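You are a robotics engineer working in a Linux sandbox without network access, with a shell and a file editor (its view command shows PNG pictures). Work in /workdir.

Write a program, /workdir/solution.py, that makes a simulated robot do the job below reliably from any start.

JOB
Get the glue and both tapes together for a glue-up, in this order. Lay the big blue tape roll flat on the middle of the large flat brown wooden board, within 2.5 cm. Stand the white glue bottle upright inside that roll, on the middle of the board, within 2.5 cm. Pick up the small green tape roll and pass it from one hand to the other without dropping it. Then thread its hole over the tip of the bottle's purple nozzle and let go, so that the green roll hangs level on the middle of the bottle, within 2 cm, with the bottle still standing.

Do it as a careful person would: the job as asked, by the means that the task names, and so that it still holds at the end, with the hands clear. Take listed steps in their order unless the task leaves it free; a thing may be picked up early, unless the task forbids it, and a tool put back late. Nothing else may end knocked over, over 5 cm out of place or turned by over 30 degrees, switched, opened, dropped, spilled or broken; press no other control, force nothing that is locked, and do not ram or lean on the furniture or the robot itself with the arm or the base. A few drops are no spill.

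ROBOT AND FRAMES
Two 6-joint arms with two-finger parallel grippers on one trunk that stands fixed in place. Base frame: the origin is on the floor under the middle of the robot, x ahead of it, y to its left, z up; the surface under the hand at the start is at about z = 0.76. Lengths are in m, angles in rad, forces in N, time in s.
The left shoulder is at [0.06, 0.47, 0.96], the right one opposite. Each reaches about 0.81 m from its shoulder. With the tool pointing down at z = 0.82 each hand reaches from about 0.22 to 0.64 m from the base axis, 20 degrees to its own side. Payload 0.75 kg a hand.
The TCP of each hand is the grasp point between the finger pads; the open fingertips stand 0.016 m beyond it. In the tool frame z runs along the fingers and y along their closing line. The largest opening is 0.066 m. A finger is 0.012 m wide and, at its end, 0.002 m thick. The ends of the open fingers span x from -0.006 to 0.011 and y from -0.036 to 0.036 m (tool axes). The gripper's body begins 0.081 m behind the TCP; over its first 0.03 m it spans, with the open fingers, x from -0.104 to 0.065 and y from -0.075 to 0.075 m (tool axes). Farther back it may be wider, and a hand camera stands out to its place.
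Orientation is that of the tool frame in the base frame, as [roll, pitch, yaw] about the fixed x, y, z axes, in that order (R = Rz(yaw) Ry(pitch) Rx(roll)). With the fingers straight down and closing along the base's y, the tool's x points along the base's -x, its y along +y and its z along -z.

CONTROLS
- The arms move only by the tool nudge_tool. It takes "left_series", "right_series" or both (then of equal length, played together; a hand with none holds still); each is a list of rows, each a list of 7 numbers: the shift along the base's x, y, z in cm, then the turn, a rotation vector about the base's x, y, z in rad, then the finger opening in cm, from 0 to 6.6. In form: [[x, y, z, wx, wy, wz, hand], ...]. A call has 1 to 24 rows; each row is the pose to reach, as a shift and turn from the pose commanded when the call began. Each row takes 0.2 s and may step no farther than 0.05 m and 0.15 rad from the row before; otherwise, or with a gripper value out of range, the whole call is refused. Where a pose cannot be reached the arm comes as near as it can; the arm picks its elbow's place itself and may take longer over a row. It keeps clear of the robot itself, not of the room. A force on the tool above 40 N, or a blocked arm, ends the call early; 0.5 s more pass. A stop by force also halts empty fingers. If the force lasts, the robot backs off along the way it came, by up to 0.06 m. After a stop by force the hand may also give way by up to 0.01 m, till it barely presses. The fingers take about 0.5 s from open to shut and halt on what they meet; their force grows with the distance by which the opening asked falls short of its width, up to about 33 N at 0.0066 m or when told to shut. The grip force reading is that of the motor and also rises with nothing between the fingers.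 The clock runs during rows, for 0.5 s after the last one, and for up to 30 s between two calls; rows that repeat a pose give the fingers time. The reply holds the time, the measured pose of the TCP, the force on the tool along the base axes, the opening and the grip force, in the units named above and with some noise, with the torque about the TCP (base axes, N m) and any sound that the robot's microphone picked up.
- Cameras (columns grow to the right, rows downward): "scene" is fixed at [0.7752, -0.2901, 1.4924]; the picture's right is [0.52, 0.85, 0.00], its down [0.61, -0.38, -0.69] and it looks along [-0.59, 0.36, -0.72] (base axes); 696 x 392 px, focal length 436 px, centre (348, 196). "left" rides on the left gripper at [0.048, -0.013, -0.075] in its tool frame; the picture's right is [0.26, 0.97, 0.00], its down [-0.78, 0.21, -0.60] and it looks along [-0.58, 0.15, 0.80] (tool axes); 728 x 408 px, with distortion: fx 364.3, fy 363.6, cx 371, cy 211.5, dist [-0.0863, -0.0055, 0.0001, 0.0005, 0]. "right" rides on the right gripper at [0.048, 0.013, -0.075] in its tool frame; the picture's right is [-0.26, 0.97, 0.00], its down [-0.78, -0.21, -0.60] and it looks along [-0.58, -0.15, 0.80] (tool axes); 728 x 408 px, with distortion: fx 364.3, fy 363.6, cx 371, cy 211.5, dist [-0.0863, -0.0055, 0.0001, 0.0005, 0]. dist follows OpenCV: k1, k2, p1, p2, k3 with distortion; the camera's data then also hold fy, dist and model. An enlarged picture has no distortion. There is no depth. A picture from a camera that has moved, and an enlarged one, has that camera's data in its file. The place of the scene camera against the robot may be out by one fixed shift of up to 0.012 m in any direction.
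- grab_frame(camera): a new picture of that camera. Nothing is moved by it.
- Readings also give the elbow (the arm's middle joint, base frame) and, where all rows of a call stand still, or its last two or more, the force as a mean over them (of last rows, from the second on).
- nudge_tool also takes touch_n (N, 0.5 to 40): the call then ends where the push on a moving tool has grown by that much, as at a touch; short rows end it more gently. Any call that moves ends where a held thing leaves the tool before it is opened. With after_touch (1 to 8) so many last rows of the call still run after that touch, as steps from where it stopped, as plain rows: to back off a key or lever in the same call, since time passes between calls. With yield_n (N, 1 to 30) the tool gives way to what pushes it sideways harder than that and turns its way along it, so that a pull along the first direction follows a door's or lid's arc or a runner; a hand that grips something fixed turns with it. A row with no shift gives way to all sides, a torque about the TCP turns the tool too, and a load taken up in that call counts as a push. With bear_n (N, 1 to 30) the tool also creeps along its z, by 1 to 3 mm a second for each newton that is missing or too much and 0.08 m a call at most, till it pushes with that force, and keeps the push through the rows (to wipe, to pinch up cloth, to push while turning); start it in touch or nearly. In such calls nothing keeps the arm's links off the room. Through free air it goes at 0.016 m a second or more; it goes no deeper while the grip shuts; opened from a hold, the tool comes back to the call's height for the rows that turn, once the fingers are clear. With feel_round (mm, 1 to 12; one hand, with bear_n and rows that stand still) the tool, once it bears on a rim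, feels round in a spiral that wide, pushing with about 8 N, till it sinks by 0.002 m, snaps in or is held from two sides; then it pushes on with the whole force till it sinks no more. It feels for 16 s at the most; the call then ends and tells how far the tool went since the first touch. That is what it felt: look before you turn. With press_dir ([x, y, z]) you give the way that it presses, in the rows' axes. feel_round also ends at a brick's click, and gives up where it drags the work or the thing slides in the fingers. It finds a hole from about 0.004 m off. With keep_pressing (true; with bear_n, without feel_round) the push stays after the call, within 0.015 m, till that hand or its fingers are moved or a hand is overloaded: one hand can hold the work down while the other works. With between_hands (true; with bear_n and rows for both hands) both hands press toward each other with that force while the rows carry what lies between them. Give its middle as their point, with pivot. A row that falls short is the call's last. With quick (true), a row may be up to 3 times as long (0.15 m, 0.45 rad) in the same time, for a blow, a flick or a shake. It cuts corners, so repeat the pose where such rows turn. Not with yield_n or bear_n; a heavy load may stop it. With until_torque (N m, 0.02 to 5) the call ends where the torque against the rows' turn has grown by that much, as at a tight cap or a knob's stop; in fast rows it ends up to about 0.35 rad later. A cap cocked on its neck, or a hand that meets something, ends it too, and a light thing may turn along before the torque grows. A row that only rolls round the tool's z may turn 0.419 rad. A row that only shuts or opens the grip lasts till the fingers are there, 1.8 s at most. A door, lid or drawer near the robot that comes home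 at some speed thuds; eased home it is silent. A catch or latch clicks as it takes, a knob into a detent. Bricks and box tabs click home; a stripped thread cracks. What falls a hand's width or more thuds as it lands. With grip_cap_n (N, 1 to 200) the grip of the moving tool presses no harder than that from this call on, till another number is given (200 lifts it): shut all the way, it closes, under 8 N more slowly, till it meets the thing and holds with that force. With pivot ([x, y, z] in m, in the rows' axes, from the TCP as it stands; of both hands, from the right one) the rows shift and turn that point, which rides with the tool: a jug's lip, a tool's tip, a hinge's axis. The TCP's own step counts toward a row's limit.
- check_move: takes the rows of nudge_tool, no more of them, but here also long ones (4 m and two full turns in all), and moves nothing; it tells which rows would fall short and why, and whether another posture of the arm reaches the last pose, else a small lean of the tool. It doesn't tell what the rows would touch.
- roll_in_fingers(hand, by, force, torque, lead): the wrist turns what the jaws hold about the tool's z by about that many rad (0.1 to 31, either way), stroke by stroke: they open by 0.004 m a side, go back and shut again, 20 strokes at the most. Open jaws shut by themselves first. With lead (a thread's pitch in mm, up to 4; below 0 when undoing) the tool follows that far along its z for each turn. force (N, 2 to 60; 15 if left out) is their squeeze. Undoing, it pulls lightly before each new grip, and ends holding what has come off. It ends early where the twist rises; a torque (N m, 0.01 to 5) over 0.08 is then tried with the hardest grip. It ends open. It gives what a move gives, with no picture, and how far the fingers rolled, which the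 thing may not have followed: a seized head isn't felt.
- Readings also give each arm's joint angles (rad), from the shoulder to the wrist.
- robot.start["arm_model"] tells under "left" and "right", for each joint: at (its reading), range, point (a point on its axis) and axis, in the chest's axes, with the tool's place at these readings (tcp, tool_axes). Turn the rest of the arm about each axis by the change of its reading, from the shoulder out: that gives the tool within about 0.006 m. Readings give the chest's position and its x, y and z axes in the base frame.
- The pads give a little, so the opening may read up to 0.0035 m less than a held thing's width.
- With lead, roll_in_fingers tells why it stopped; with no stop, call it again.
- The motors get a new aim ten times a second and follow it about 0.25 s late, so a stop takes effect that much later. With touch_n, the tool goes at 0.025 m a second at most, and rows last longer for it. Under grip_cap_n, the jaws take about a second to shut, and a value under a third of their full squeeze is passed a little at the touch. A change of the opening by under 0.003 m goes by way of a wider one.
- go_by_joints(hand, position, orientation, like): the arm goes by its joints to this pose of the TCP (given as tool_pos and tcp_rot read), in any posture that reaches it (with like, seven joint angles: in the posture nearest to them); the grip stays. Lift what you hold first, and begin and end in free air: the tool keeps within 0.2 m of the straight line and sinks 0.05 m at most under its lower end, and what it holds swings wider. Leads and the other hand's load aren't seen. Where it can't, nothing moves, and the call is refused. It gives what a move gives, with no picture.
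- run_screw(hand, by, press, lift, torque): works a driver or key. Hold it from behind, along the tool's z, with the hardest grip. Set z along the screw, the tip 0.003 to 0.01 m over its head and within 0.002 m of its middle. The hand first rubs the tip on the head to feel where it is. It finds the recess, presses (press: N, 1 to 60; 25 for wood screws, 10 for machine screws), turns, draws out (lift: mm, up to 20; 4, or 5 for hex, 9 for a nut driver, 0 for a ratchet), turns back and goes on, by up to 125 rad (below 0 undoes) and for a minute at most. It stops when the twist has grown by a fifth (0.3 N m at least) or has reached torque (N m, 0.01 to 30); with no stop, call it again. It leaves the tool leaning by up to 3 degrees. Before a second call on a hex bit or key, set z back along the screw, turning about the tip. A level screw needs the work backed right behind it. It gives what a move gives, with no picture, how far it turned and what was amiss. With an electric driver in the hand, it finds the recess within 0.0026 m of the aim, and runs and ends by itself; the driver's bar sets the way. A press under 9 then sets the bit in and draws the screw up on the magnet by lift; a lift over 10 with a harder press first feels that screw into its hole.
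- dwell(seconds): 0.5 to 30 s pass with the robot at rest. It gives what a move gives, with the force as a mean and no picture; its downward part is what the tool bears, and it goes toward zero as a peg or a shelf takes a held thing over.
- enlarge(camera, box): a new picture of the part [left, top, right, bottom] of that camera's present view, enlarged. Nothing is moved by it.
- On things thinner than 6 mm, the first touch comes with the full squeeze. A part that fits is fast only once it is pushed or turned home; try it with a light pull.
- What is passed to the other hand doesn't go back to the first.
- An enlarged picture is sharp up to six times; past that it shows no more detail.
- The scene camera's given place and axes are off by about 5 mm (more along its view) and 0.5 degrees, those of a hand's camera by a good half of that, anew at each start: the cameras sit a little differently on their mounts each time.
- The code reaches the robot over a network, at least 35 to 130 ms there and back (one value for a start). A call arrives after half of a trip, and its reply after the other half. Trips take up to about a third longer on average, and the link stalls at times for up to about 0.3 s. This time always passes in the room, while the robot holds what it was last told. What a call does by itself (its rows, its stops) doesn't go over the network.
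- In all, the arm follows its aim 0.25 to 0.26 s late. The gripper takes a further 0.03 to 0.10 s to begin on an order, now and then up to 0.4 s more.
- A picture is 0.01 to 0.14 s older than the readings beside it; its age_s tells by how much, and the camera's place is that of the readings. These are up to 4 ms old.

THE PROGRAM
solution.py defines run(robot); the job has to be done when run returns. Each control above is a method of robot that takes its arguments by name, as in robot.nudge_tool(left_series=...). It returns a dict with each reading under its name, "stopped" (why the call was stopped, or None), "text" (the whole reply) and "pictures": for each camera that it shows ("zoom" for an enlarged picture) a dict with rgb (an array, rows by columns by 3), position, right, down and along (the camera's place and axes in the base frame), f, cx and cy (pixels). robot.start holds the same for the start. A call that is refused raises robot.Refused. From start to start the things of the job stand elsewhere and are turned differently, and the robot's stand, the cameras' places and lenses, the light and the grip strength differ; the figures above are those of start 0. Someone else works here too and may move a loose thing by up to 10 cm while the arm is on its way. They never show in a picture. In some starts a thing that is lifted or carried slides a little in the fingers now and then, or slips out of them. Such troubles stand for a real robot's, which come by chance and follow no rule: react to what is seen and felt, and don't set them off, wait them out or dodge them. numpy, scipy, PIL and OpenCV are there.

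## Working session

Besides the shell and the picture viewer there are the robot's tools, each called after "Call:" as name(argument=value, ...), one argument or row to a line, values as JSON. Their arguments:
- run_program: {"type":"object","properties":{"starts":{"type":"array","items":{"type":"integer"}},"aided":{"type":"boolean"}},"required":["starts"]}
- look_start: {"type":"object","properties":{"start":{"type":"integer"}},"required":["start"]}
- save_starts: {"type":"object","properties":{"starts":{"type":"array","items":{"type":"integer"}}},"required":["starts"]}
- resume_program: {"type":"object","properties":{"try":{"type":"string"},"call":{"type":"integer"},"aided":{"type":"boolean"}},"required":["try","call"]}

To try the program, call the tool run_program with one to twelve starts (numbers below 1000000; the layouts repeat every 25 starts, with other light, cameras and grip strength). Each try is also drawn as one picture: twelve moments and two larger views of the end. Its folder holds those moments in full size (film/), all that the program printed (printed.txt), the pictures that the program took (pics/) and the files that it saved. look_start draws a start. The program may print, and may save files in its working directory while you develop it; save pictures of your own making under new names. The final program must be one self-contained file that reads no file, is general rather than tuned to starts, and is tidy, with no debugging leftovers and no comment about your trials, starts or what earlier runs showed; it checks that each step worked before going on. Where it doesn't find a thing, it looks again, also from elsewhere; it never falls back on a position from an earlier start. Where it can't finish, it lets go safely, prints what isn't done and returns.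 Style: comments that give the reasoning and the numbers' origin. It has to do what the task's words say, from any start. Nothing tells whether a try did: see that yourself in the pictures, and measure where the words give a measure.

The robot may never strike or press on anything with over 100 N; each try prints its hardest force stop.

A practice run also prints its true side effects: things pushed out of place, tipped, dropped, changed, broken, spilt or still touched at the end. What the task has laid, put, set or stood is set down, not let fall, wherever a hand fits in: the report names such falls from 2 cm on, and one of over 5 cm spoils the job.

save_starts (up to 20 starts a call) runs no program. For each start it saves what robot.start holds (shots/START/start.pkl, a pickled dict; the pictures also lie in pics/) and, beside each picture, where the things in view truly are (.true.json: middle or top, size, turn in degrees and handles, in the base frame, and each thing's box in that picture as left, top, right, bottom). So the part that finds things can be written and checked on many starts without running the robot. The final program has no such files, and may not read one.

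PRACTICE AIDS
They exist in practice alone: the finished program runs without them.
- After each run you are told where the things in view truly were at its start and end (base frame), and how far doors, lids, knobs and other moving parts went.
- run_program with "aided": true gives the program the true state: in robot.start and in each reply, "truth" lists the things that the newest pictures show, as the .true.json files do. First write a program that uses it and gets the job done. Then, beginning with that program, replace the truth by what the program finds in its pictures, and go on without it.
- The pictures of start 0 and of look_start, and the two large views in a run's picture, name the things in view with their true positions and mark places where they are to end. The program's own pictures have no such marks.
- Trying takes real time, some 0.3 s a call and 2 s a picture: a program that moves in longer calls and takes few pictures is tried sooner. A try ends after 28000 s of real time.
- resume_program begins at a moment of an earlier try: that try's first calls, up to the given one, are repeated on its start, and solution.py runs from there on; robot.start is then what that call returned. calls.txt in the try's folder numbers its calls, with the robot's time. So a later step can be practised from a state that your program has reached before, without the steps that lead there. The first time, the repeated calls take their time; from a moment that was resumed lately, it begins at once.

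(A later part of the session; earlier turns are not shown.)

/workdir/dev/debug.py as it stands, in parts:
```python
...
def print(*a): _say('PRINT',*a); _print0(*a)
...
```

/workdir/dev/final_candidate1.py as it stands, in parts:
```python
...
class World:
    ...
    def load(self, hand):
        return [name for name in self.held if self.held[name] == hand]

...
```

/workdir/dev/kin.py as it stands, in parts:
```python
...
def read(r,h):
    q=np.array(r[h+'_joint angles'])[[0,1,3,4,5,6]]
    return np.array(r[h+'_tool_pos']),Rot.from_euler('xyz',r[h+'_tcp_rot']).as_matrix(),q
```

Call:
run_program(
  starts=[313,314,315,316,317,318,319,320,321,322,323,324],
  aided=false,
)

```text
start 313: the program ran to its end; ended at 213 s after 226 calls; force stops 0; side effects: none; picture: runs/028_start313/film.png
truly, at the start (base frame, m): masking tape middle [0.297, -0.152, 0.772], turned -15.0 degrees; walnut offcut middle [0.473, -0.099, 0.77], turned -112.0 degrees; glue bottle middle [0.382, 0.078, 0.847], turned -154.0 degrees; insulating tape middle [0.373, -0.344, 0.769], turned -33.0 degrees; bench brush middle [0.518, 0.169, 0.783], turned -90.0 degrees; polishing cloth middle [0.516, -0.37, 0.768], its own corners [[0.456, -0.24, 0.761], [0.534, -0.391, 0.761], [0.559, -0.499, 0.761], [0.654, -0.359, 0.761]], 70% lying open; pencil middle [0.595, 0.155, 0.764], turned -81.0 degrees
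truly, at the end (base frame, m): masking tape middle [0.474, -0.1, 0.792], turned -2.0 degrees; walnut offcut middle [0.473, -0.099, 0.77], turned -113.0 degrees; glue bottle middle [0.474, -0.1, 0.867], turned -119.0 degrees; insulating tape middle [0.474, -0.1, 0.91], turned -65.0 degrees; bench brush middle [0.518, 0.169, 0.783], turned -90.0 degrees; pencil middle [0.595, 0.155, 0.764], turned -81.0 degrees; red test probe middle [0.675, -0.105, 0.765], turned -90.0 degrees; black test probe middle [0.675, 0.045, 0.765], turned -90.0 degrees; polishing cloth middle [0.516, -0.37, 0.768], its own corners [[0.456, -0.24, 0.761], [0.534, -0.391, 0.761], [0.559, -0.499, 0.761], [0.654, -0.359, 0.761]], 70% lying open; maple test block middle [0.61, 0.3, 0.795], turned -78.0 degrees; guitar end jack plug middle [0.65, -0.329, 0.767], turned 179.0 degrees
truly, parts that move: meter dial turns from 0 (shut) to 110 (open) degrees: 0 at the start, 0 to 0 on the way, 0 at the end
The job is done.

start 314: the program ran to its end; ended at 212 s after 219 calls; force stops 0; side effects: none; picture: runs/028_start314/film.png
truly, at the start (base frame, m): masking tape middle [0.262, -0.052, 0.772], turned 60.0 degrees; walnut offcut middle [0.491, 0.035, 0.77], turned 152.0 degrees; glue bottle middle [0.291, 0.104, 0.847], turned 7.0 degrees; insulating tape middle [0.312, -0.283, 0.769], turned -56.0 degrees; polishing cloth middle [0.516, -0.27, 0.768], its own corners [[0.455, -0.14, 0.761], [0.534, -0.291, 0.761], [0.558, -0.399, 0.761], [0.654, -0.259, 0.761]], 70% lying open; bench brush middle [0.518, 0.269, 0.783], turned -90.0 degrees; guitar end jack plug middle [0.65, -0.23, 0.767], turned 179.0 degrees
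truly, at the end (base frame, m): masking tape middle [0.49, 0.031, 0.792], turned 102.0 degrees; walnut offcut middle [0.49, 0.032, 0.77], turned 152.0 degrees; glue bottle middle [0.491, 0.032, 0.867], turned 0.0 degrees; insulating tape middle [0.491, 0.032, 0.91], turned -174.0 degrees; bench brush middle [0.518, 0.269, 0.783], turned -90.0 degrees; pencil middle [0.595, 0.255, 0.764], turned -81.0 degrees; black test probe middle [0.675, 0.145, 0.765], turned -90.0 degrees; maple test block middle [0.61, 0.4, 0.795], turned -78.0 degrees; red test probe middle [0.675, -0.005, 0.765], turned -90.0 degrees; wiping cloth middle [0.765, 0.395, 0.761], its own corners [[0.691, 0.49, 0.761], [0.67, 0.321, 0.761], [0.839, 0.3, 0.761], [0.86, 0.469, 0.761]], 100% lying open; meter dial middle [0.892, 0.07, 0.799], turned to 0.0 degrees (shut 0.0, open 110.0); guitar end jack plug middle [0.65, -0.23, 0.767], turned 179.0 degrees; black test lead middle [0.902, 0.189, 0.762]
truly, parts that move: meter dial turns from 0 (shut) to 110 (open) degrees: 0 at the start, 0 to 0 on the way, 0 at the end
The job is done.

start 315: the program ran to its end; ended at 208 s after 223 calls; force stops 0; side effects: none; picture: runs/028_start315/film.png
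truly, at the start (base frame, m): masking tape middle [0.327, -0.054, 0.772], turned 153.0 degrees; walnut offcut middle [0.509, 0.043, 0.77], turned -98.0 degrees; glue bottle middle [0.332, 0.095, 0.847], turned 34.0 degrees; insulating tape middle [0.276, -0.193, 0.769], turned -16.0 degrees; bench brush middle [0.518, 0.269, 0.783], turned -90.0 degrees; pencil middle [0.595, 0.255, 0.764], turned -81.0 degrees; maple test block middle [0.61, 0.4, 0.795], turned -78.0 degrees; polishing cloth middle [0.516, -0.27, 0.768], its own corners [[0.455, -0.14, 0.761], [0.534, -0.291, 0.761], [0.558, -0.399, 0.761], [0.654, -0.259, 0.761]], 70% lying open; black test probe middle [0.675, 0.145, 0.765], turned -90.0 degrees
truly, at the end (base frame, m): masking tape middle [0.512, 0.042, 0.792], turned 168.0 degrees; walnut offcut middle [0.509, 0.043, 0.77], turned -98.0 degrees; glue bottle middle [0.512, 0.042, 0.867], turned 15.0 degrees; insulating tape middle [0.512, 0.042, 0.91], turned -128.0 degrees; bench brush middle [0.518, 0.269, 0.783], turned -90.0 degrees; pencil middle [0.595, 0.255, 0.764], turned -81.0 degrees; black test probe middle [0.675, 0.145, 0.765], turned -90.0 degrees; maple test block middle [0.61, 0.4, 0.795], turned -78.0 degrees; red test probe middle [0.675, -0.005, 0.765], turned -90.0 degrees; wiping cloth middle [0.765, 0.395, 0.761], its own corners [[0.691, 0.49, 0.761], [0.67, 0.321, 0.761], [0.839, 0.3, 0.761], [0.86, 0.469, 0.761]], 100% lying open; meter dial middle [0.892, 0.07, 0.799], turned to 0.0 degrees (shut 0.0, open 110.0); guitar end jack plug middle [0.65, -0.23, 0.767], turned 179.0 degrees
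truly, parts that move: meter dial turns from 0 (shut) to 110 (open) degrees: 0 at the start, 0 to 0 on the way, 0 at the end
The job is done.

start 316: the program ran to its end; ended at 237 s after 254 calls; force stops 0; side effects: none; picture: runs/028_start316/film.png
truly, at the start (base frame, m): masking tape middle [0.289, -0.093, 0.772], turned 78.0 degrees; walnut offcut middle [0.506, -0.099, 0.77], turned 13.0 degrees; glue bottle middle [0.427, 0.108, 0.847], turned -10.0 degrees; insulating tape middle [0.329, -0.374, 0.769], turned 169.0 degrees; bench brush middle [0.518, 0.169, 0.783], turned -90.0 degrees; pencil middle [0.595, 0.155, 0.764], turned -81.0 degrees
truly, at the end (base frame, m): masking tape middle [0.507, -0.1, 0.792], turned 78.0 degrees; walnut offcut middle [0.506, -0.099, 0.77], turned 13.0 degrees; glue bottle middle [0.507, -0.1, 0.867], turned -135.0 degrees; insulating tape middle [0.508, -0.101, 0.91], turned 143.0 degrees; bench brush middle [0.518, 0.169, 0.783], turned -90.0 degrees; pencil middle [0.595, 0.155, 0.764], turned -81.0 degrees; black test probe middle [0.675, 0.045, 0.765], turned -90.0 degrees; red test probe middle [0.675, -0.105, 0.765], turned -90.0 degrees; maple test block middle [0.61, 0.3, 0.795], turned -78.0 degrees; polishing cloth middle [0.516, -0.37, 0.768], its own corners [[0.456, -0.24, 0.761], [0.534, -0.391, 0.761], [0.559, -0.499, 0.761], [0.654, -0.359, 0.761]], 70% lying open; guitar end jack plug middle [0.65, -0.329, 0.767], turned 179.0 degrees
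truly, parts that move: meter dial turns from 0 (shut) to 110 (open) degrees: 0 at the start, 0 to 0 on the way, 0 at the end
Trouble: something has moved.
The job is done.

start 317: the program ran to its end; ended at 222 s after 225 calls; force stops 0; side effects: none; picture: runs/028_start317/film.png
truly, at the start (base frame, m): masking tape middle [0.291, -0.166, 0.772], turned 3.0 degrees; walnut offcut middle [0.474, -0.166, 0.77], turned -88.0 degrees; glue bottle middle [0.322, -0.013, 0.847], turned -24.0 degrees; insulating tape middle [0.3, -0.512, 0.769], turned 129.0 degrees; bench brush middle [0.518, 0.069, 0.783], turned -90.0 degrees; polishing cloth middle [0.516, -0.47, 0.768], its own corners [[0.456, -0.34, 0.761], [0.534, -0.491, 0.761], [0.559, -0.599, 0.761], [0.654, -0.459, 0.761]], 70% lying open; pencil middle [0.595, 0.055, 0.764], turned -81.0 degrees; maple test block middle [0.61, 0.2, 0.795], turned -78.0 degrees
truly, at the end (base frame, m): masking tape middle [0.476, -0.165, 0.792], turned -32.0 degrees; walnut offcut middle [0.474, -0.166, 0.77], turned -88.0 degrees; glue bottle middle [0.477, -0.164, 0.867], turned 15.0 degrees; insulating tape middle [0.477, -0.164, 0.91], turned 108.0 degrees; bench brush middle [0.518, 0.069, 0.783], turned -90.0 degrees; pencil middle [0.595, 0.055, 0.764], turned -81.0 degrees; black test probe middle [0.675, -0.055, 0.765], turned -90.0 degrees; maple test block middle [0.61, 0.2, 0.795], turned -78.0 degrees; red test probe middle [0.675, -0.205, 0.765], turned -90.0 degrees; wiping cloth middle [0.765, 0.195, 0.761], its own corners [[0.691, 0.29, 0.761], [0.67, 0.121, 0.761], [0.839, 0.1, 0.761], [0.86, 0.269, 0.761]], 100% lying open
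truly, parts that move: press ram slides from 0 (shut) to 56 (open) mm: -0 at the start, -0 to -0 on the way, -0 at the end; press lever turns from 0 (shut) to 112 (open) degrees: -0 at the start, -0 to -0 on the way, -0 at the end; meter dial turns from 0 (shut) to 110 (open) degrees: 0 at the start, 0 to 0 on the way, 0 at the end
The job is done.

start 318: the program ran to its end; ended at 230 s after 255 calls; force stops 0; side effects: none; picture: runs/028_start318/film.png
truly, at the start (base frame, m): masking tape middle [0.272, -0.028, 0.772], turned -131.0 degrees; walnut offcut middle [0.467, -0.045, 0.77], turned -106.0 degrees; glue bottle middle [0.424, 0.163, 0.847], turned -42.0 degrees; insulating tape middle [0.352, -0.306, 0.769], turned -90.0 degrees; bench brush middle [0.518, 0.269, 0.783], turned -90.0 degrees; pencil middle [0.595, 0.255, 0.764], turned -81.0 degrees; maple test block middle [0.61, 0.4, 0.795], turned -78.0 degrees; polishing cloth middle [0.516, -0.27, 0.768], its own corners [[0.456, -0.14, 0.761], [0.534, -0.291, 0.761], [0.559, -0.399, 0.761], [0.654, -0.259, 0.761]], 70% lying open
truly, at the end (base frame, m): masking tape middle [0.468, -0.046, 0.792], turned -90.0 degrees; walnut offcut middle [0.467, -0.045, 0.77], turned -106.0 degrees; glue bottle middle [0.467, -0.048, 0.867], turned -105.0 degrees; insulating tape middle [0.467, -0.048, 0.91], turned -96.0 degrees; polishing cloth middle [0.516, -0.27, 0.768], its own corners [[0.456, -0.14, 0.761], [0.534, -0.291, 0.761], [0.559, -0.399, 0.761], [0.654, -0.259, 0.761]], 70% lying open; red test probe middle [0.675, -0.005, 0.765], turned -90.0 degrees; bench brush middle [0.518, 0.269, 0.783], turned -90.0 degrees; guitar end jack plug middle [0.65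, -0.229, 0.767], turned 179.0 degrees; pencil middle [0.595, 0.255, 0.764], turned -81.0 degrees; black test probe middle [0.675, 0.145, 0.765], turned -90.0 degrees
The job is done.

start 319: the program ran to its end; ended at 260 s after 270 calls; force stops 0; side effects: none; picture: runs/028_start319/film.png
truly, at the start (base frame, m): masking tape middle [0.31, 0.013, 0.772], turned -27.0 degrees; walnut offcut middle [0.517, 0.068, 0.77], turned -109.0 degrees; glue bottle middle [0.308, 0.148, 0.847], turned -10.0 degrees; insulating tape middle [0.335, -0.215, 0.769], turned 121.0 degrees; bench brush middle [0.518, 0.319, 0.783], turned -90.0 degrees; pencil middle [0.595, 0.305, 0.764], turned -81.0 degrees; maple test block middle [0.61, 0.45, 0.795], turned -78.0 degrees; polishing cloth middle [0.516, -0.22, 0.768], its own corners [[0.455, -0.09, 0.761], [0.534, -0.241, 0.761], [0.559, -0.349, 0.761], [0.654, -0.209, 0.761]], 70% lying open; black test probe middle [0.675, 0.195, 0.765], turned -90.0 degrees
truly, at the end (base frame, m): masking tape middle [0.517, 0.068, 0.792], turned -14.0 degrees; walnut offcut middle [0.517, 0.068, 0.77], turned -109.0 degrees; glue bottle middle [0.518, 0.067, 0.867], turned 14.0 degrees; insulating tape middle [0.518, 0.067, 0.91], turned 13.0 degrees; bench brush middle [0.518, 0.319, 0.783], turned -90.0 degrees; pencil middle [0.595, 0.305, 0.764], turned -81.0 degrees; black test probe middle [0.675, 0.195, 0.765], turned -90.0 degrees; red test probe middle [0.675, 0.045, 0.765], turned -90.0 degrees; maple test block middle [0.61, 0.45, 0.795], turned -78.0 degrees; wiping cloth middle [0.765, 0.445, 0.761], its own corners [[0.691, 0.54, 0.761], [0.67, 0.371, 0.761], [0.839, 0.35, 0.761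], [0.86, 0.519, 0.761]], 100% lying open; guitar end jack plug middle [0.65, -0.18, 0.767], turned 179.0 degrees; meter dial middle [0.892, 0.12, 0.799], turned to 0.0 degrees (shut 0.0, open 110.0); polishing cloth middle [0.516, -0.22, 0.768], its own corners [[0.455, -0.09, 0.761], [0.534, -0.241, 0.761], [0.559, -0.349, 0.761], [0.654, -0.209, 0.761]], 70% lying open; black test lead middle [0.902, 0.239, 0.762]
truly, parts that move: guitar volume knob turns from 0 (shut) to 270 (open) degrees: 270 at the start, 270 to 270 on the way, 270 at the end; inner tone knob turns from 0 (shut) to 270 (open) degrees: 135 at the start, 135 to 135 on the way, 135 at the end; outer tone knob turns from 0 (shut) to 270 (open) degrees: 270 at the start, 270 to 270 on the way, 270 at the end; pickup selector switch turns from -28 (shut) to 28 (open) degrees: 28 at the start, 28 to 28 on the way, 28 at the end; lamp head turns from -60 (shut) to 60 (open) degrees: -60 at the start, -60 to -60 on the way, -60 at the end; meter dial turns from 0 (shut) to 110 (open) degrees: 0 at the start, 0 to 0 on the way, 0 at the end
Trouble: something has moved.
The job is done.

start 320: the program ran to its end; ended at 219 s after 267 calls; force stops 0; side effects: none; picture: runs/028_start320/film.png
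truly, at the start (base frame, m): masking tape middle [0.276, -0.017, 0.772], turned -176.0 degrees; walnut offcut middle [0.501, -0.152, 0.77], turned -97.0 degrees; glue bottle middle [0.455, 0.138, 0.847], turned 73.0 degrees; insulating tape middle [0.362, -0.4, 0.769], turned 118.0 degrees; polishing cloth middle [0.516, -0.37, 0.768], its own corners [[0.455, -0.24, 0.761], [0.534, -0.391, 0.761], [0.558, -0.499, 0.761], [0.654, -0.359, 0.761]], 70% lying open; bench brush middle [0.518, 0.169, 0.783], turned -90.0 degrees; guitar end jack plug middle [0.65, -0.33, 0.767], turned 179.0 degrees; red test probe middle [0.675, -0.105, 0.765], turned -90.0 degrees; pencil middle [0.595, 0.155, 0.764], turned -81.0 degrees; maple test block middle [0.61, 0.3, 0.795], turned -78.0 degrees
truly, at the end (base frame, m): masking tape middle [0.502, -0.152, 0.792], turned -178.0 degrees; walnut offcut middle [0.501, -0.152, 0.77], turned -97.0 degrees; glue bottle middle [0.501, -0.151, 0.867], turned 45.0 degrees; insulating tape middle [0.501, -0.151, 0.91], turned 96.0 degrees; bench brush middle [0.518, 0.169, 0.783], turned -90.0 degrees; red test probe middle [0.675, -0.105, 0.765], turned -90.0 degrees; pencil middle [0.595, 0.155, 0.764], turned -81.0 degrees; black test probe middle [0.675, 0.045, 0.765], turned -90.0 degrees; polishing cloth middle [0.516, -0.37, 0.768], its own corners [[0.455, -0.24, 0.761], [0.534, -0.391, 0.761], [0.558, -0.499, 0.761], [0.654, -0.359, 0.761]], 70% lying open; guitar end jack plug middle [0.65, -0.33, 0.767], turned 179.0 degrees; maple test block middle [0.61, 0.3, 0.795], turned -78.0 degrees; amp end jack plug middle [0.72, -0.33, 0.767], turned 178.0 degrees
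truly, parts that move: meter dial turns from 0 (shut) to 110 (open) degrees: 0 at the start, 0 to 0 on the way, 0 at the end
Trouble: something has moved.
The job is done.

start 321: the program ran to its end; ended at 201 s after 224 calls; force stops 0; side effects: none; picture: runs/028_start321/film.png
truly, at the start (base frame, m): masking tape middle [0.331, -0.114, 0.772], turned 120.0 degrees; walnut offcut middle [0.52, -0.042, 0.77], turned -99.0 degrees; glue bottle middle [0.398, 0.11, 0.847], turned -25.0 degrees; insulating tape middle [0.381, -0.314, 0.769], turned -95.0 degrees; polishing cloth middle [0.516, -0.27, 0.768], its own corners [[0.455, -0.14, 0.761], [0.534, -0.291, 0.761], [0.558, -0.399, 0.761], [0.654, -0.259, 0.761]], 70% lying open
truly, at the end (base frame, m): masking tape middle [0.521, -0.043, 0.792], turned 119.0 degrees; walnut offcut middle [0.52, -0.042, 0.77], turned -99.0 degrees; glue bottle middle [0.522, -0.043, 0.867], turned -121.0 degrees; insulating tape middle [0.523, -0.043, 0.91], turned -132.0 degrees; red test probe middle [0.675, -0.005, 0.765], turned -90.0 degrees; bench brush middle [0.518, 0.269, 0.783], turned -90.0 degrees; pencil middle [0.595, 0.255, 0.764], turned -81.0 degrees; black test probe middle [0.675, 0.145, 0.765], turned -90.0 degrees; polishing cloth middle [0.516, -0.27, 0.768], its own corners [[0.455, -0.14, 0.761], [0.534, -0.291, 0.761], [0.558, -0.399, 0.761], [0.654, -0.259, 0.761]], 70% lying open; guitar end jack plug middle [0.65, -0.23, 0.767], turned 179.0 degrees; amp end jack plug middle [0.72, -0.23, 0.767], turned 178.0 degrees; maple test block middle [0.61, 0.4, 0.795], turned -78.0 degrees
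truly, parts that move: meter dial turns from 0 (shut) to 110 (open) degrees: 0 at the start, 0 to 0 on the way, 0 at the end; first tuning key turns from 0 (shut) to 360 (open) degrees: 0 at the start, 0 to 0 on the way, 0 at the end
The job is done.

start 322: the program ran to its end; ended at 196 s after 228 calls; force stops 0; side effects: none; picture: runs/028_start322/film.png
truly, at the start (base frame, m): masking tape middle [0.323, -0.102, 0.772], turned -172.0 degrees; walnut offcut middle [0.515, -0.17, 0.77], turned 175.0 degrees; glue bottle middle [0.349, 0.154, 0.847], turned 178.0 degrees; insulating tape middle [0.369, -0.347, 0.769], turned -5.0 degrees; bench brush middle [0.518, 0.169, 0.783], turned -90.0 degrees; polishing cloth middle [0.516, -0.37, 0.768], its own corners [[0.456, -0.24, 0.761], [0.534, -0.391, 0.761], [0.559, -0.499, 0.761], [0.654, -0.359, 0.761]], 70% lying open
truly, at the end (base frame, m): masking tape middle [0.516, -0.17, 0.792], turned 162.0 degrees; walnut offcut middle [0.515, -0.17, 0.77], turned 175.0 degrees; glue bottle middle [0.516, -0.169, 0.867], turned -135.0 degrees; insulating tape middle [0.516, -0.169, 0.91], turned -30.0 degrees; red test probe middle [0.675, -0.105, 0.765], turned -90.0 degrees; black test probe middle [0.675, 0.045, 0.765], turned -90.0 degrees; bench brush middle [0.518, 0.169, 0.783], turned -90.0 degrees; pencil middle [0.595, 0.155, 0.764], turned -81.0 degrees; polishing cloth middle [0.516, -0.37, 0.768], its own corners [[0.456, -0.24, 0.761], [0.534, -0.391, 0.761], [0.559, -0.499, 0.761], [0.654, -0.359, 0.761]], 70% lying open; guitar end jack plug middle [0.65, -0.329, 0.767], turned 179.0 degrees; amp end jack plug middle [0.72, -0.33, 0.767], turned 178.0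 degrees; maple test block middle [0.61, 0.3, 0.795], turned -78.0 degrees
truly, parts that move: meter dial turns from 0 (shut) to 110 (open) degrees: 0 at the start, 0 to 0 on the way, 0 at the end
The job is done.

start 323: the program ran to its end; ended at 236 s after 257 calls; force stops 0; side effects: none; picture: runs/028_start323/film.png
truly, at the start (base frame, m): masking tape middle [0.314, -0.027, 0.772], turned 132.0 degrees; walnut offcut middle [0.505, -0.141, 0.77], turned -36.0 degrees; glue bottle middle [0.333, 0.115, 0.847], turned -112.0 degrees; insulating tape middle [0.311, -0.239, 0.769], turned 174.0 degrees; bench brush middle [0.518, 0.169, 0.783], turned -90.0 degrees; pencil middle [0.595, 0.155, 0.764], turned -81.0 degrees; maple test block middle [0.61, 0.3, 0.795], turned -78.0 degrees; polishing cloth middle [0.516, -0.37, 0.768], its own corners [[0.456, -0.24, 0.761], [0.534, -0.391, 0.761], [0.559, -0.499, 0.761], [0.654, -0.359, 0.761]], 70% lying open
truly, at the end (base frame, m): masking tape middle [0.505, -0.141, 0.792], turned 108.0 degrees; walnut offcut middle [0.505, -0.141, 0.77], turned -36.0 degrees; glue bottle middle [0.505, -0.139, 0.867], turned -166.0 degrees; insulating tape middle [0.506, -0.14, 0.91], turned 64.0 degrees; pencil middle [0.595, 0.155, 0.764], turned -81.0 degrees; bench brush middle [0.518, 0.169, 0.783], turned -90.0 degrees; black test probe middle [0.675, 0.045, 0.765], turned -90.0 degrees; red test probe middle [0.675, -0.105, 0.765], turned -90.0 degrees; maple test block middle [0.61, 0.3, 0.795], turned -78.0 degrees; guitar end jack plug middle [0.65, -0.329, 0.767], turned 179.0 degrees; polishing cloth middle [0.516, -0.37, 0.768], its own corners [[0.456, -0.24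, 0.761], [0.534, -0.391, 0.761], [0.559, -0.499, 0.761], [0.654, -0.359, 0.761]], 70% lying open; amp end jack plug middle [0.72, -0.33, 0.767], turned 178.0 degrees; meter dial middle [0.892, -0.03, 0.799], turned to 0.0 degrees (shut 0.0, open 110.0)
truly, parts that move: meter dial turns from 0 (shut) to 110 (open) degrees: 0 at the start, 0 to 0 on the way, 0 at the end
Trouble: something has moved.
The job is done.

start 324: the program ran to its end; ended at 227 s after 245 calls; force stops 0; side effects: none; picture: runs/028_start324/film.png
truly, at the start (base frame, m): masking tape middle [0.278, 0.07, 0.772], turned -79.0 degrees; walnut offcut middle [0.497, 0.063, 0.77], turned -41.0 degrees; glue bottle middle [0.384, 0.352, 0.847], turned 88.0 degrees; insulating tape middle [0.342, -0.212, 0.769], turned 13.0 degrees; guitar neck middle [0.539, -0.407, 0.787], turned -90.0 degrees; guitar body middle [0.503, -0.613, 0.794], turned -90.0 degrees; guitar volume knob middle [0.432, -0.672, 0.821], turned to 270.0 degrees (shut 0.0, open 270.0); plush towel middle [0.531, -0.573, 0.766], its own corners [[0.212, -0.369, 0.765], [0.212, -0.771, 0.765], [0.849, -0.778, 0.764], [0.848, -0.375, 0.764]], 100% lying open; inner tone knob middle [0.407, -0.708, 0.821], turned to 135.0 degrees (shut 0.0, open 270.0); pickup selector switch middle [0.442, -0.725, 0.828], turned to 28.0 degrees (shut -28.0, open 28.0); outer tone knob middle [0.376, -0.737, 0.821], turned to 270.0 degrees (shut 0.0, open 270.0); bench brush middle [0.518, 0.369, 0.783], turned -90.0 degrees; lamp head middle [0.548, -0.755, 1.275], turned to -60.0 degrees (shut -60.0, open 60.0); polishing cloth middle [0.516, -0.17, 0.768], its own corners [[0.456, -0.04, 0.761],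 [0.534, -0.191, 0.761], [0.559, -0.299, 0.761], [0.654, -0.159, 0.761]], 70% lying open; pencil middle [0.595, 0.355, 0.764], turned -81.0 degrees; second tuning key middle [0.76, -0.447, 0.796], turned to 0.0 degrees (shut 0.0, open 360.0)
truly, at the end (base frame, m): masking tape middle [0.498, 0.063, 0.792], turned -53.0 degrees; walnut offcut middle [0.497, 0.063, 0.77], turned -41.0 degrees; glue bottle middle [0.498, 0.062, 0.867], turned 29.0 degrees; insulating tape middle [0.498, 0.062, 0.91], turned -67.0 degrees; bench brush middle [0.518, 0.369, 0.783], turned -90.0 degrees; pencil middle [0.595, 0.355, 0.764], turned -81.0 degrees; black test probe middle [0.675, 0.245, 0.765], turned -90.0 degrees; red test probe middle [0.675, 0.095, 0.765], turned -90.0 degrees; polishing cloth middle [0.516, -0.17, 0.768], its own corners [[0.456, -0.04, 0.761], [0.534, -0.191, 0.761], [0.559, -0.299, 0.761], [0.654, -0.159, 0.761]], 70% lying open; maple test block middle [0.61, 0.5, 0.795], turned -78.0 degrees; guitar end jack plug middle [0.65, -0.129, 0.767], turned 179.0 degrees; amp end jack plug middle [0.72, -0.13, 0.767], turned 178.0 degrees
truly, parts that move: guitar volume knob turns from 0 (shut) to 270 (open) degrees: 270 at the start, 270 to 270 on the way, 270 at the end; inner tone knob turns from 0 (shut) to 270 (open) degrees: 135 at the start, 135 to 135 on the way, 135 at the end; pickup selector switch turns from -28 (shut) to 28 (open) degrees: 28 at the start, 28 to 28 on the way, 28 at the end; outer tone knob turns from 0 (shut) to 270 (open) degrees: 270 at the start, 270 to 270 on the way, 270 at the end; lamp head turns from -60 (shut) to 60 (open) degrees: -60 at the start, -60 to -60 on the way, -60 at the end; second tuning key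 turns from 0 (shut) to 360 (open) degrees: 0 at the start, 0 to 0 on the way, 0 at the end; first tuning key turns from 0 (shut) to 360 (open) degrees: 0 at the start, 0 to 0 on the way, 0 at the end; meter dial turns from 0 (shut) to 110 (open) degrees: 0 at the start, 0 to 0 on the way, 0 at the end
Trouble: something has moved.
The job is done.
```

```bash
cd /workdir && md5sum solution.py dev/final_candidate1.py runs/027_start300/solution.py runs/028_start324/solution.py
grep -l Trouble runs/027_*/printed.txt runs/028_*/printed.txt
python3 - <<'E'
import glob,cv2,numpy as np
# end states of the last twelve tries
ims=[]
for d in sorted(glob.glob('/workdir/runs/028_start*')):
    im=cv2.imread(sorted(glob.glob(d+'/film/*.png'))[-1]); im=cv2.resize(im,(480,270),interpolation=cv2.INTER_AREA)
    cv2.putText(im,d[-3:],(4,18),0,0.6,(0,255,255),2); ims.append(im)
cv2.imwrite('/workdir/dev/ends.png',np.vstack([np.hstack(ims[i:i+3]) for i in range(0,12,3)]))
# the twelve moments of each try that reported a move, first five only
rows=[]
for d in sorted(glob.glob('/workdir/runs/02[78]_start*')):
    if 'Trouble' not in open(d+'/printed.txt').read(): continue
    fs=sorted(glob.glob(d+'/film/*.png')); print(d[-3:],[f.split('_')[-1][:-4] for f in fs])
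    r=[]
    for f in fs[:4]:
        im=cv2.resize(cv2.imread(f),(384,216),interpolation=cv2.INTER_AREA)
        cv2.putText(im,d[-3:]+' '+f.split('_')[-1][:-4],(4,16),0,0.5,(0,255,255),1); r.append(im)
    rows.append(np.hstack(r))
cv2.imwrite('/workdir/dev/moved_a.png',np.vstack(rows[:5])); cv2.imwrite('/workdir/dev/moved_b.png',np.vstack(rows[5:]))
E
```

```text
855191c3fad7941629b484b8d1664b32  solution.py
855191c3fad7941629b484b8d1664b32  dev/final_candidate1.py
855191c3fad7941629b484b8d1664b32  runs/027_start300/solution.py
855191c3fad7941629b484b8d1664b32  runs/028_start324/solution.py
runs/027_start300/printed.txt
runs/027_start303/printed.txt
runs/027_start307/printed.txt
runs/027_start309/printed.txt
runs/027_start310/printed.txt
runs/028_start316/printed.txt
runs/028_start319/printed.txt
runs/028_start320/printed.txt
runs/028_start323/printed.txt
runs/028_start324/printed.txt
300 ['0s', '22s', '44s', '59s', '77s', '95s', '117s', '141s', '169s', '189s', '223s', '257s']
303 ['0s', '16s', '32s', '52s', '70s', '88s', '111s', '133s', '159s', '188s', '227s', '253s']
307 ['0s', '20s', '39s', '67s', '85s', '104s', '125s', '149s', '181s', '228s', '272s', '305s']
309 ['0s', '19s', '32s', '49s', '72s', '91s', '105s', '126s', '152s', '179s', '202s', '238s']
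310 ['0s', '20s', '39s', '51s', '71s', '87s', '108s', '135s', '166s', '185s', '218s', '256s']
316 ['0s', '16s', '35s', '51s', '69s', '87s', '99s', '123s', '146s', '173s', '207s', '237s']
319 ['0s', '18s', '38s', '54s', '72s', '93s', '113s', '136s', '161s', '189s', '224s', '260s']
320 ['0s', '16s', '33s', '45s', '64s', '84s', '100s', '121s', '142s', '158s', '189s', '219s']
323 ['0s', '17s', '31s', '49s', '66s', '88s', '101s', '127s', '153s', '186s', '208s', '236s']
324 ['0s', '19s', '34s', '52s', '73s', '91s', '104s', '124s', '148s', '178s', '202s', '227s']
```

View /workdir/runs/028_start324/film.png

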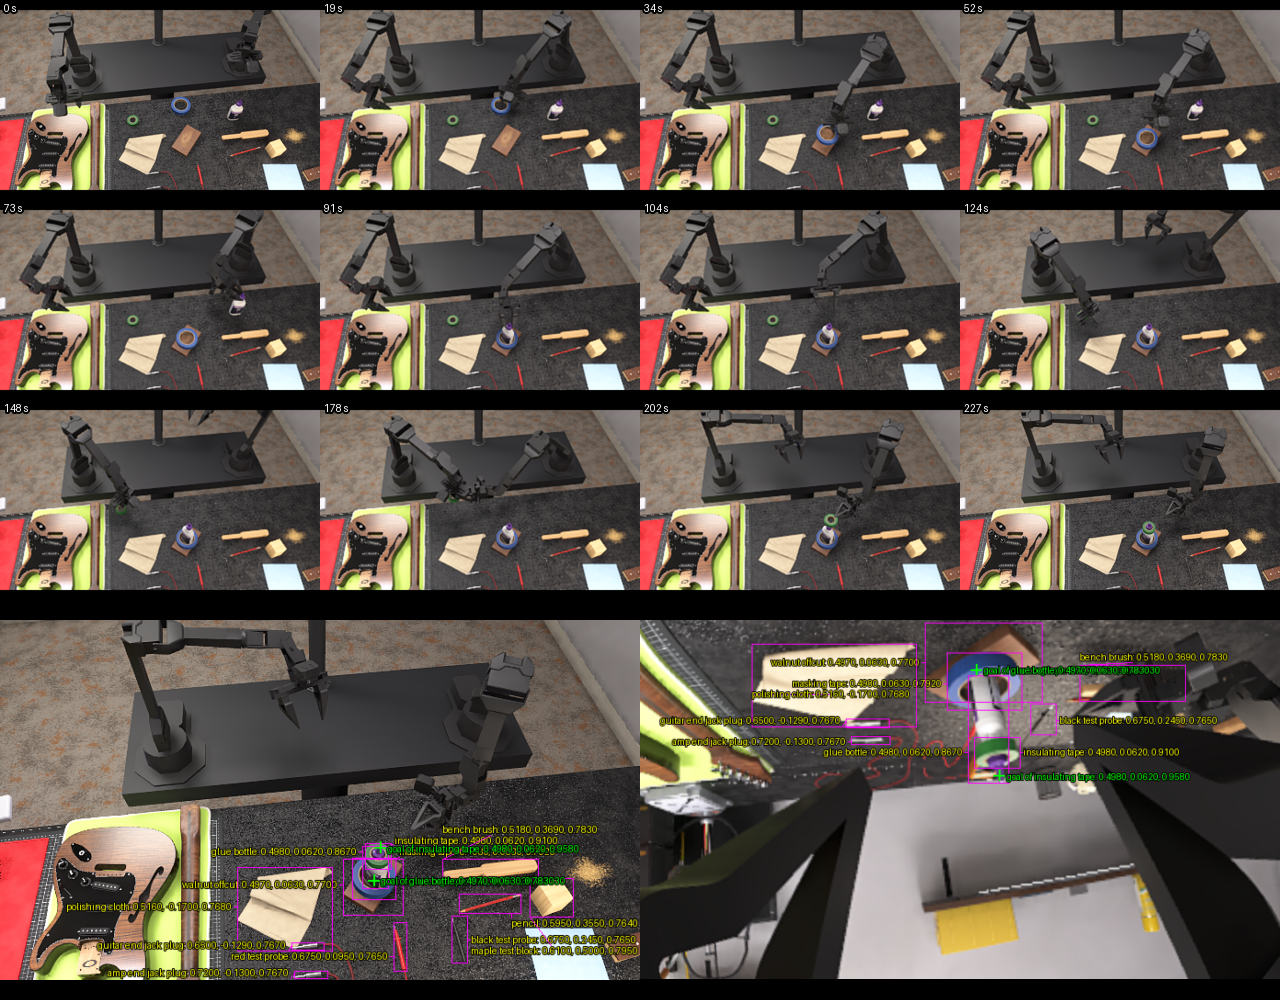

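View /workdir/dev/ends.png

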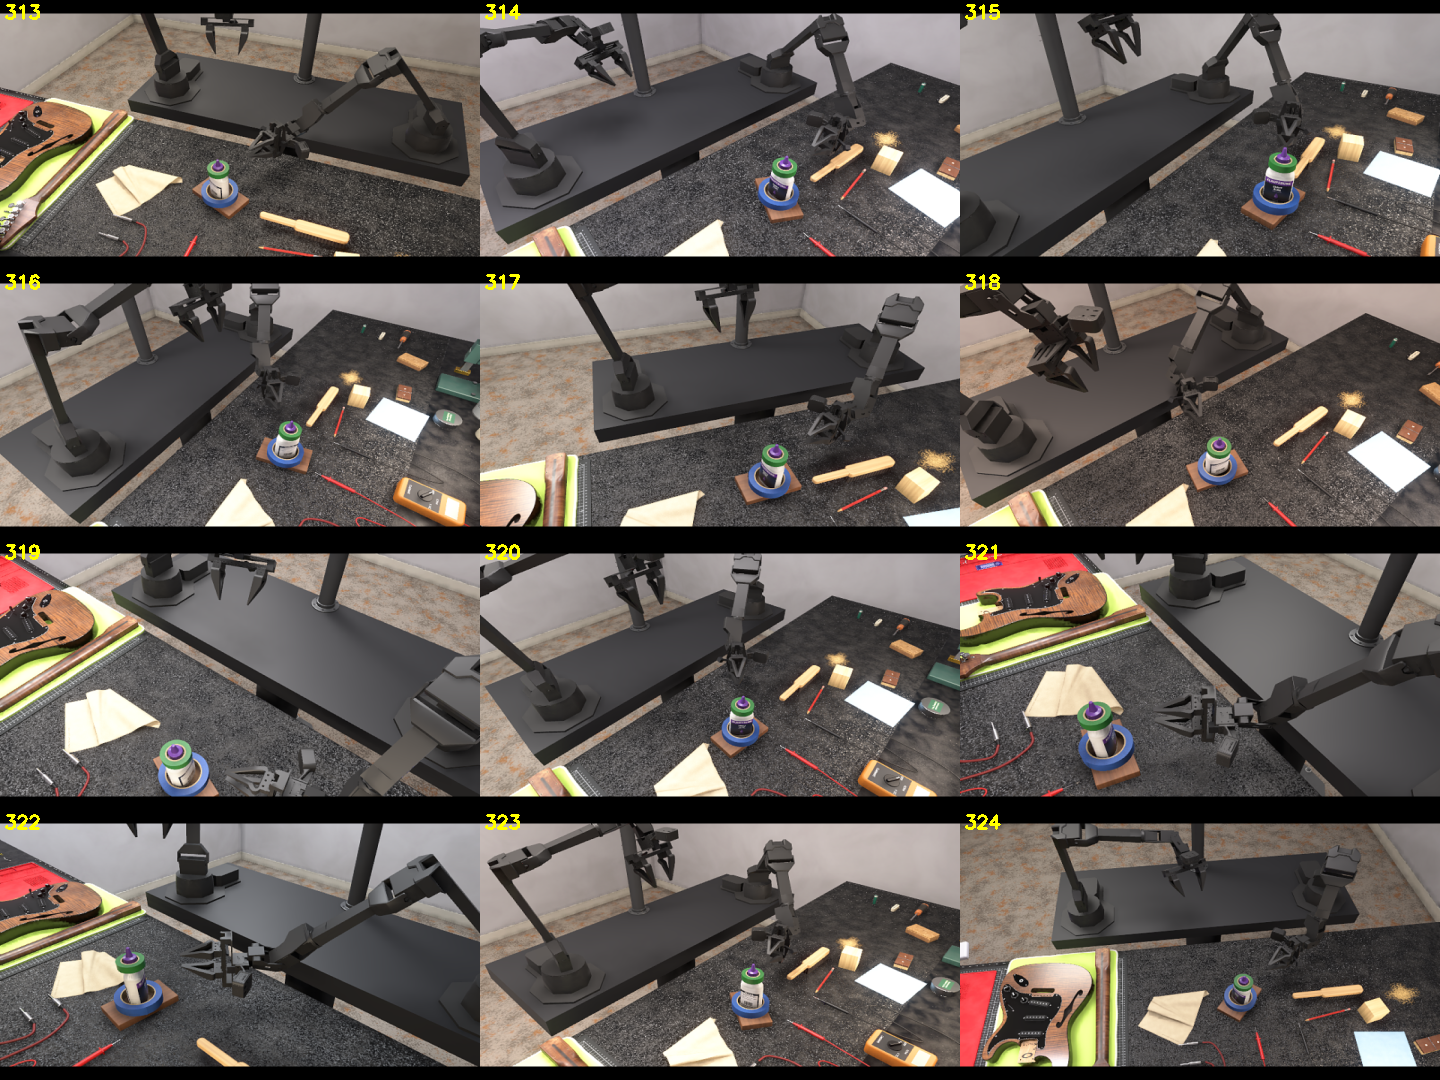

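```bash
cd /workdir && python3 - <<'E'
# Where does the program pause (dwell = recovery), and which pictures did it take just before?
import glob,re
for d in sorted(glob.glob('runs/02[78]_start*')):
    if 'Trouble' not in open(d+'/printed.txt').read(): continue
    L=open(d+'/calls.txt').read().splitlines()
    i=[k for k,l in enumerate(L) if 'dwell' in l][0]
    print(d[-3:],'dwell at',L[i],'| before:',' '.join(l.split()[3][:5] for l in L[max(0,i-16):i]),'| pics',len(glob.glob(d+'/pics/*.png')))
E
ls runs/028_start324/pics | head -12; cat runs/028_start324/pics/$(ls runs/028_start324/pics | grep json | sed -n 5p)
```

```text
300 dwell at 39 20.9 s dwell | before: enlar enlar enlar nudge enlar enlar enlar enlar enlar enlar enlar enlar enlar enlar enlar enlar | pics 179
303 dwell at 154 124.3 s dwell | before: enlar enlar enlar nudge enlar enlar enlar enlar enlar enlar enlar enlar enlar enlar enlar enlar | pics 188
307 dwell at 122 125.5 s dwell | before: go_by nudge nudge enlar enlar enlar nudge enlar enlar enlar enlar enlar enlar enlar enlar enlar | pics 155
309 dwell at 149 126.4 s dwell | before: enlar enlar enlar nudge enlar enlar enlar enlar enlar enlar enlar enlar enlar enlar enlar enlar | pics 175
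310 dwell at 40 21.7 s dwell | before: enlar enlar enlar nudge enlar enlar enlar enlar enlar enlar enlar enlar enlar enlar enlar enlar | pics 198
316 dwell at 41 24.0 s dwell | before: enlar enlar enlar nudge enlar enlar enlar enlar enlar enlar enlar enlar enlar enlar enlar enlar | pics 177
319 dwell at 174 151.2 s dwell | before: enlar enlar enlar nudge enlar enlar enlar enlar enlar enlar enlar enlar enlar enlar enlar enlar | pics 189
320 dwell at 40 22.9 s dwell | before: enlar enlar enlar nudge enlar enlar enlar enlar enlar enlar enlar enlar enlar enlar enlar enlar | pics 188
323 dwell at 39 25.2 s dwell | before: enlar enlar enlar nudge enlar enlar enlar enlar enlar enlar enlar enlar enlar enlar enlar enlar | pics 179
324 dwell at 144 123.8 s dwell | before: enlar enlar enlar nudge enlar enlar enlar enlar enlar enlar enlar enlar enlar enlar enlar enlar | pics 168
000_left.json
000_left.png
000_right.json
000_right.png
000_scene.json
000_scene.png
001_zoom.json
001_zoom.png
002_zoom.json
002_zoom.png
003_zoom.json
003_zoom.png
{"position": [0.3497, -0.4578, 1.1118], "right": [0.261, 0.9654, -0.0053], "down": [0.778, -0.2071, 0.5931], "along": [0.5715, -0.1589, -0.8051], "f": 282.8, "cx": 381.2, "cy": 215.2, "age_s": 0.042}
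```

```bash
cd /workdir && python3 - <<'E'
import glob,json,cv2,numpy as np,os
tiles=[]
for d in sorted(glob.glob('runs/02[78]_start*')):
    if 'Trouble' not in open(d+'/printed.txt').read(): continue
    L=open(d+'/calls.txt').read().splitlines()
    i=[k for k,l in enumerate(L) if 'dwell' in l][0]
    n=max(k for k in range(i) if 'nudge' in L[k])
    seq={}; c=0
    files=sorted(f for f in glob.glob(d+'/pics/*_zoom.png'))
    for k,l in enumerate(L):
        if 'enlarge' in l: seq[k]=files[c]; c+=1
    eye=json.load(open(d+'/pics/000_scene.json'))['position']
    scene=[k for k in seq if np.allclose(json.load(open(seq[k][:-3]+'json'))['position'],eye,atol=1e-3)]
    a=max(k for k in scene if k<n); b=min(k for k in scene if k>n); c=max(k for k in scene if k<i)
    r=[]
    for k,t in ((a,'before'),(b,'after'),(c,'found')):
        im=cv2.resize(cv2.imread(seq[k]),(256,144),interpolation=cv2.INTER_AREA)
        cv2.putText(im,'%s %s %ss'%(d[-3:],t,L[k].split()[1]),(3,13),0,0.42,(0,255,255),1); r.append(im)
    tiles.append(np.hstack(r+[np.full((144,8,3),255,np.uint8)]))
cv2.imwrite('dev/moved_c.png',np.vstack([np.hstack(tiles[i:i+2]) for i in range(0,10,2)]))
E
```

```text
(no output)
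```

View /workdir/dev/moved_c.png

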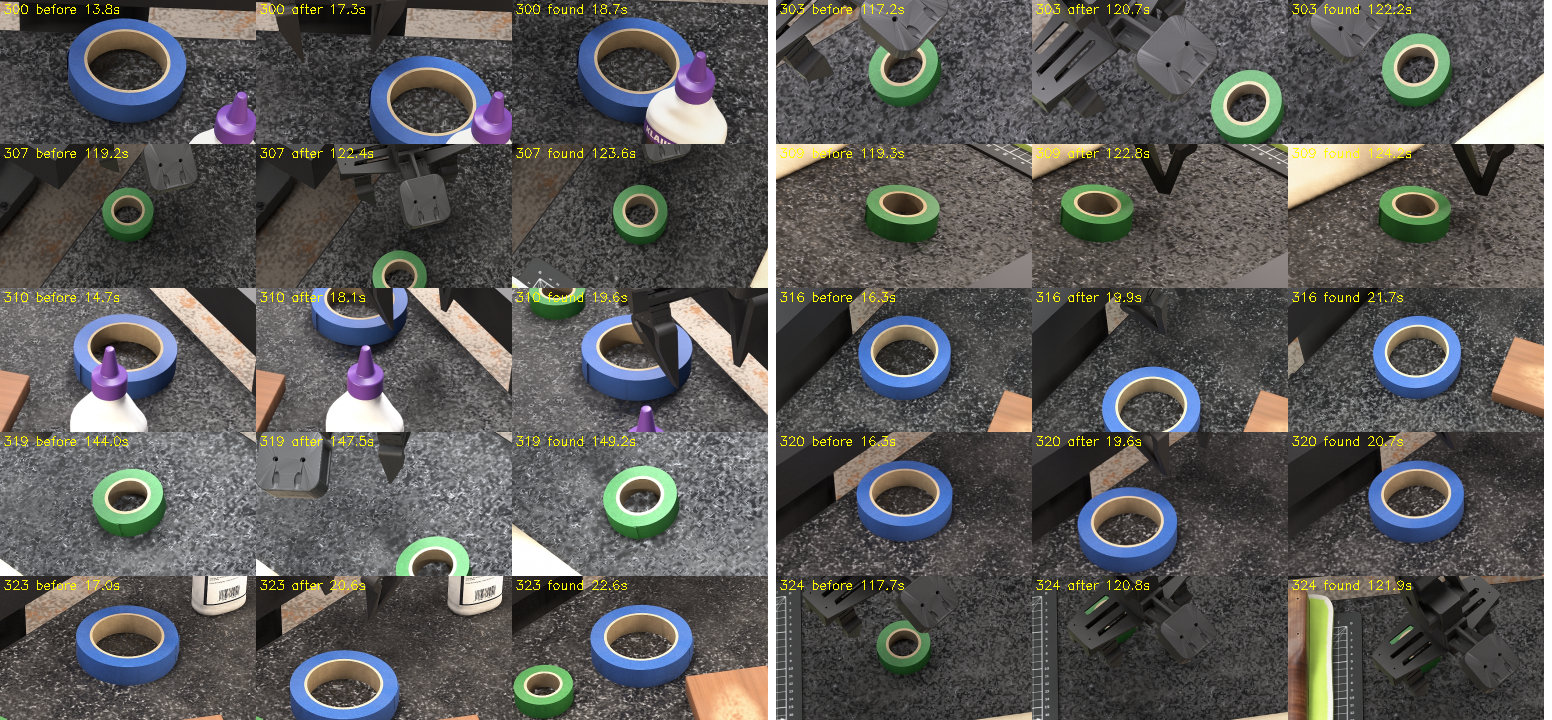

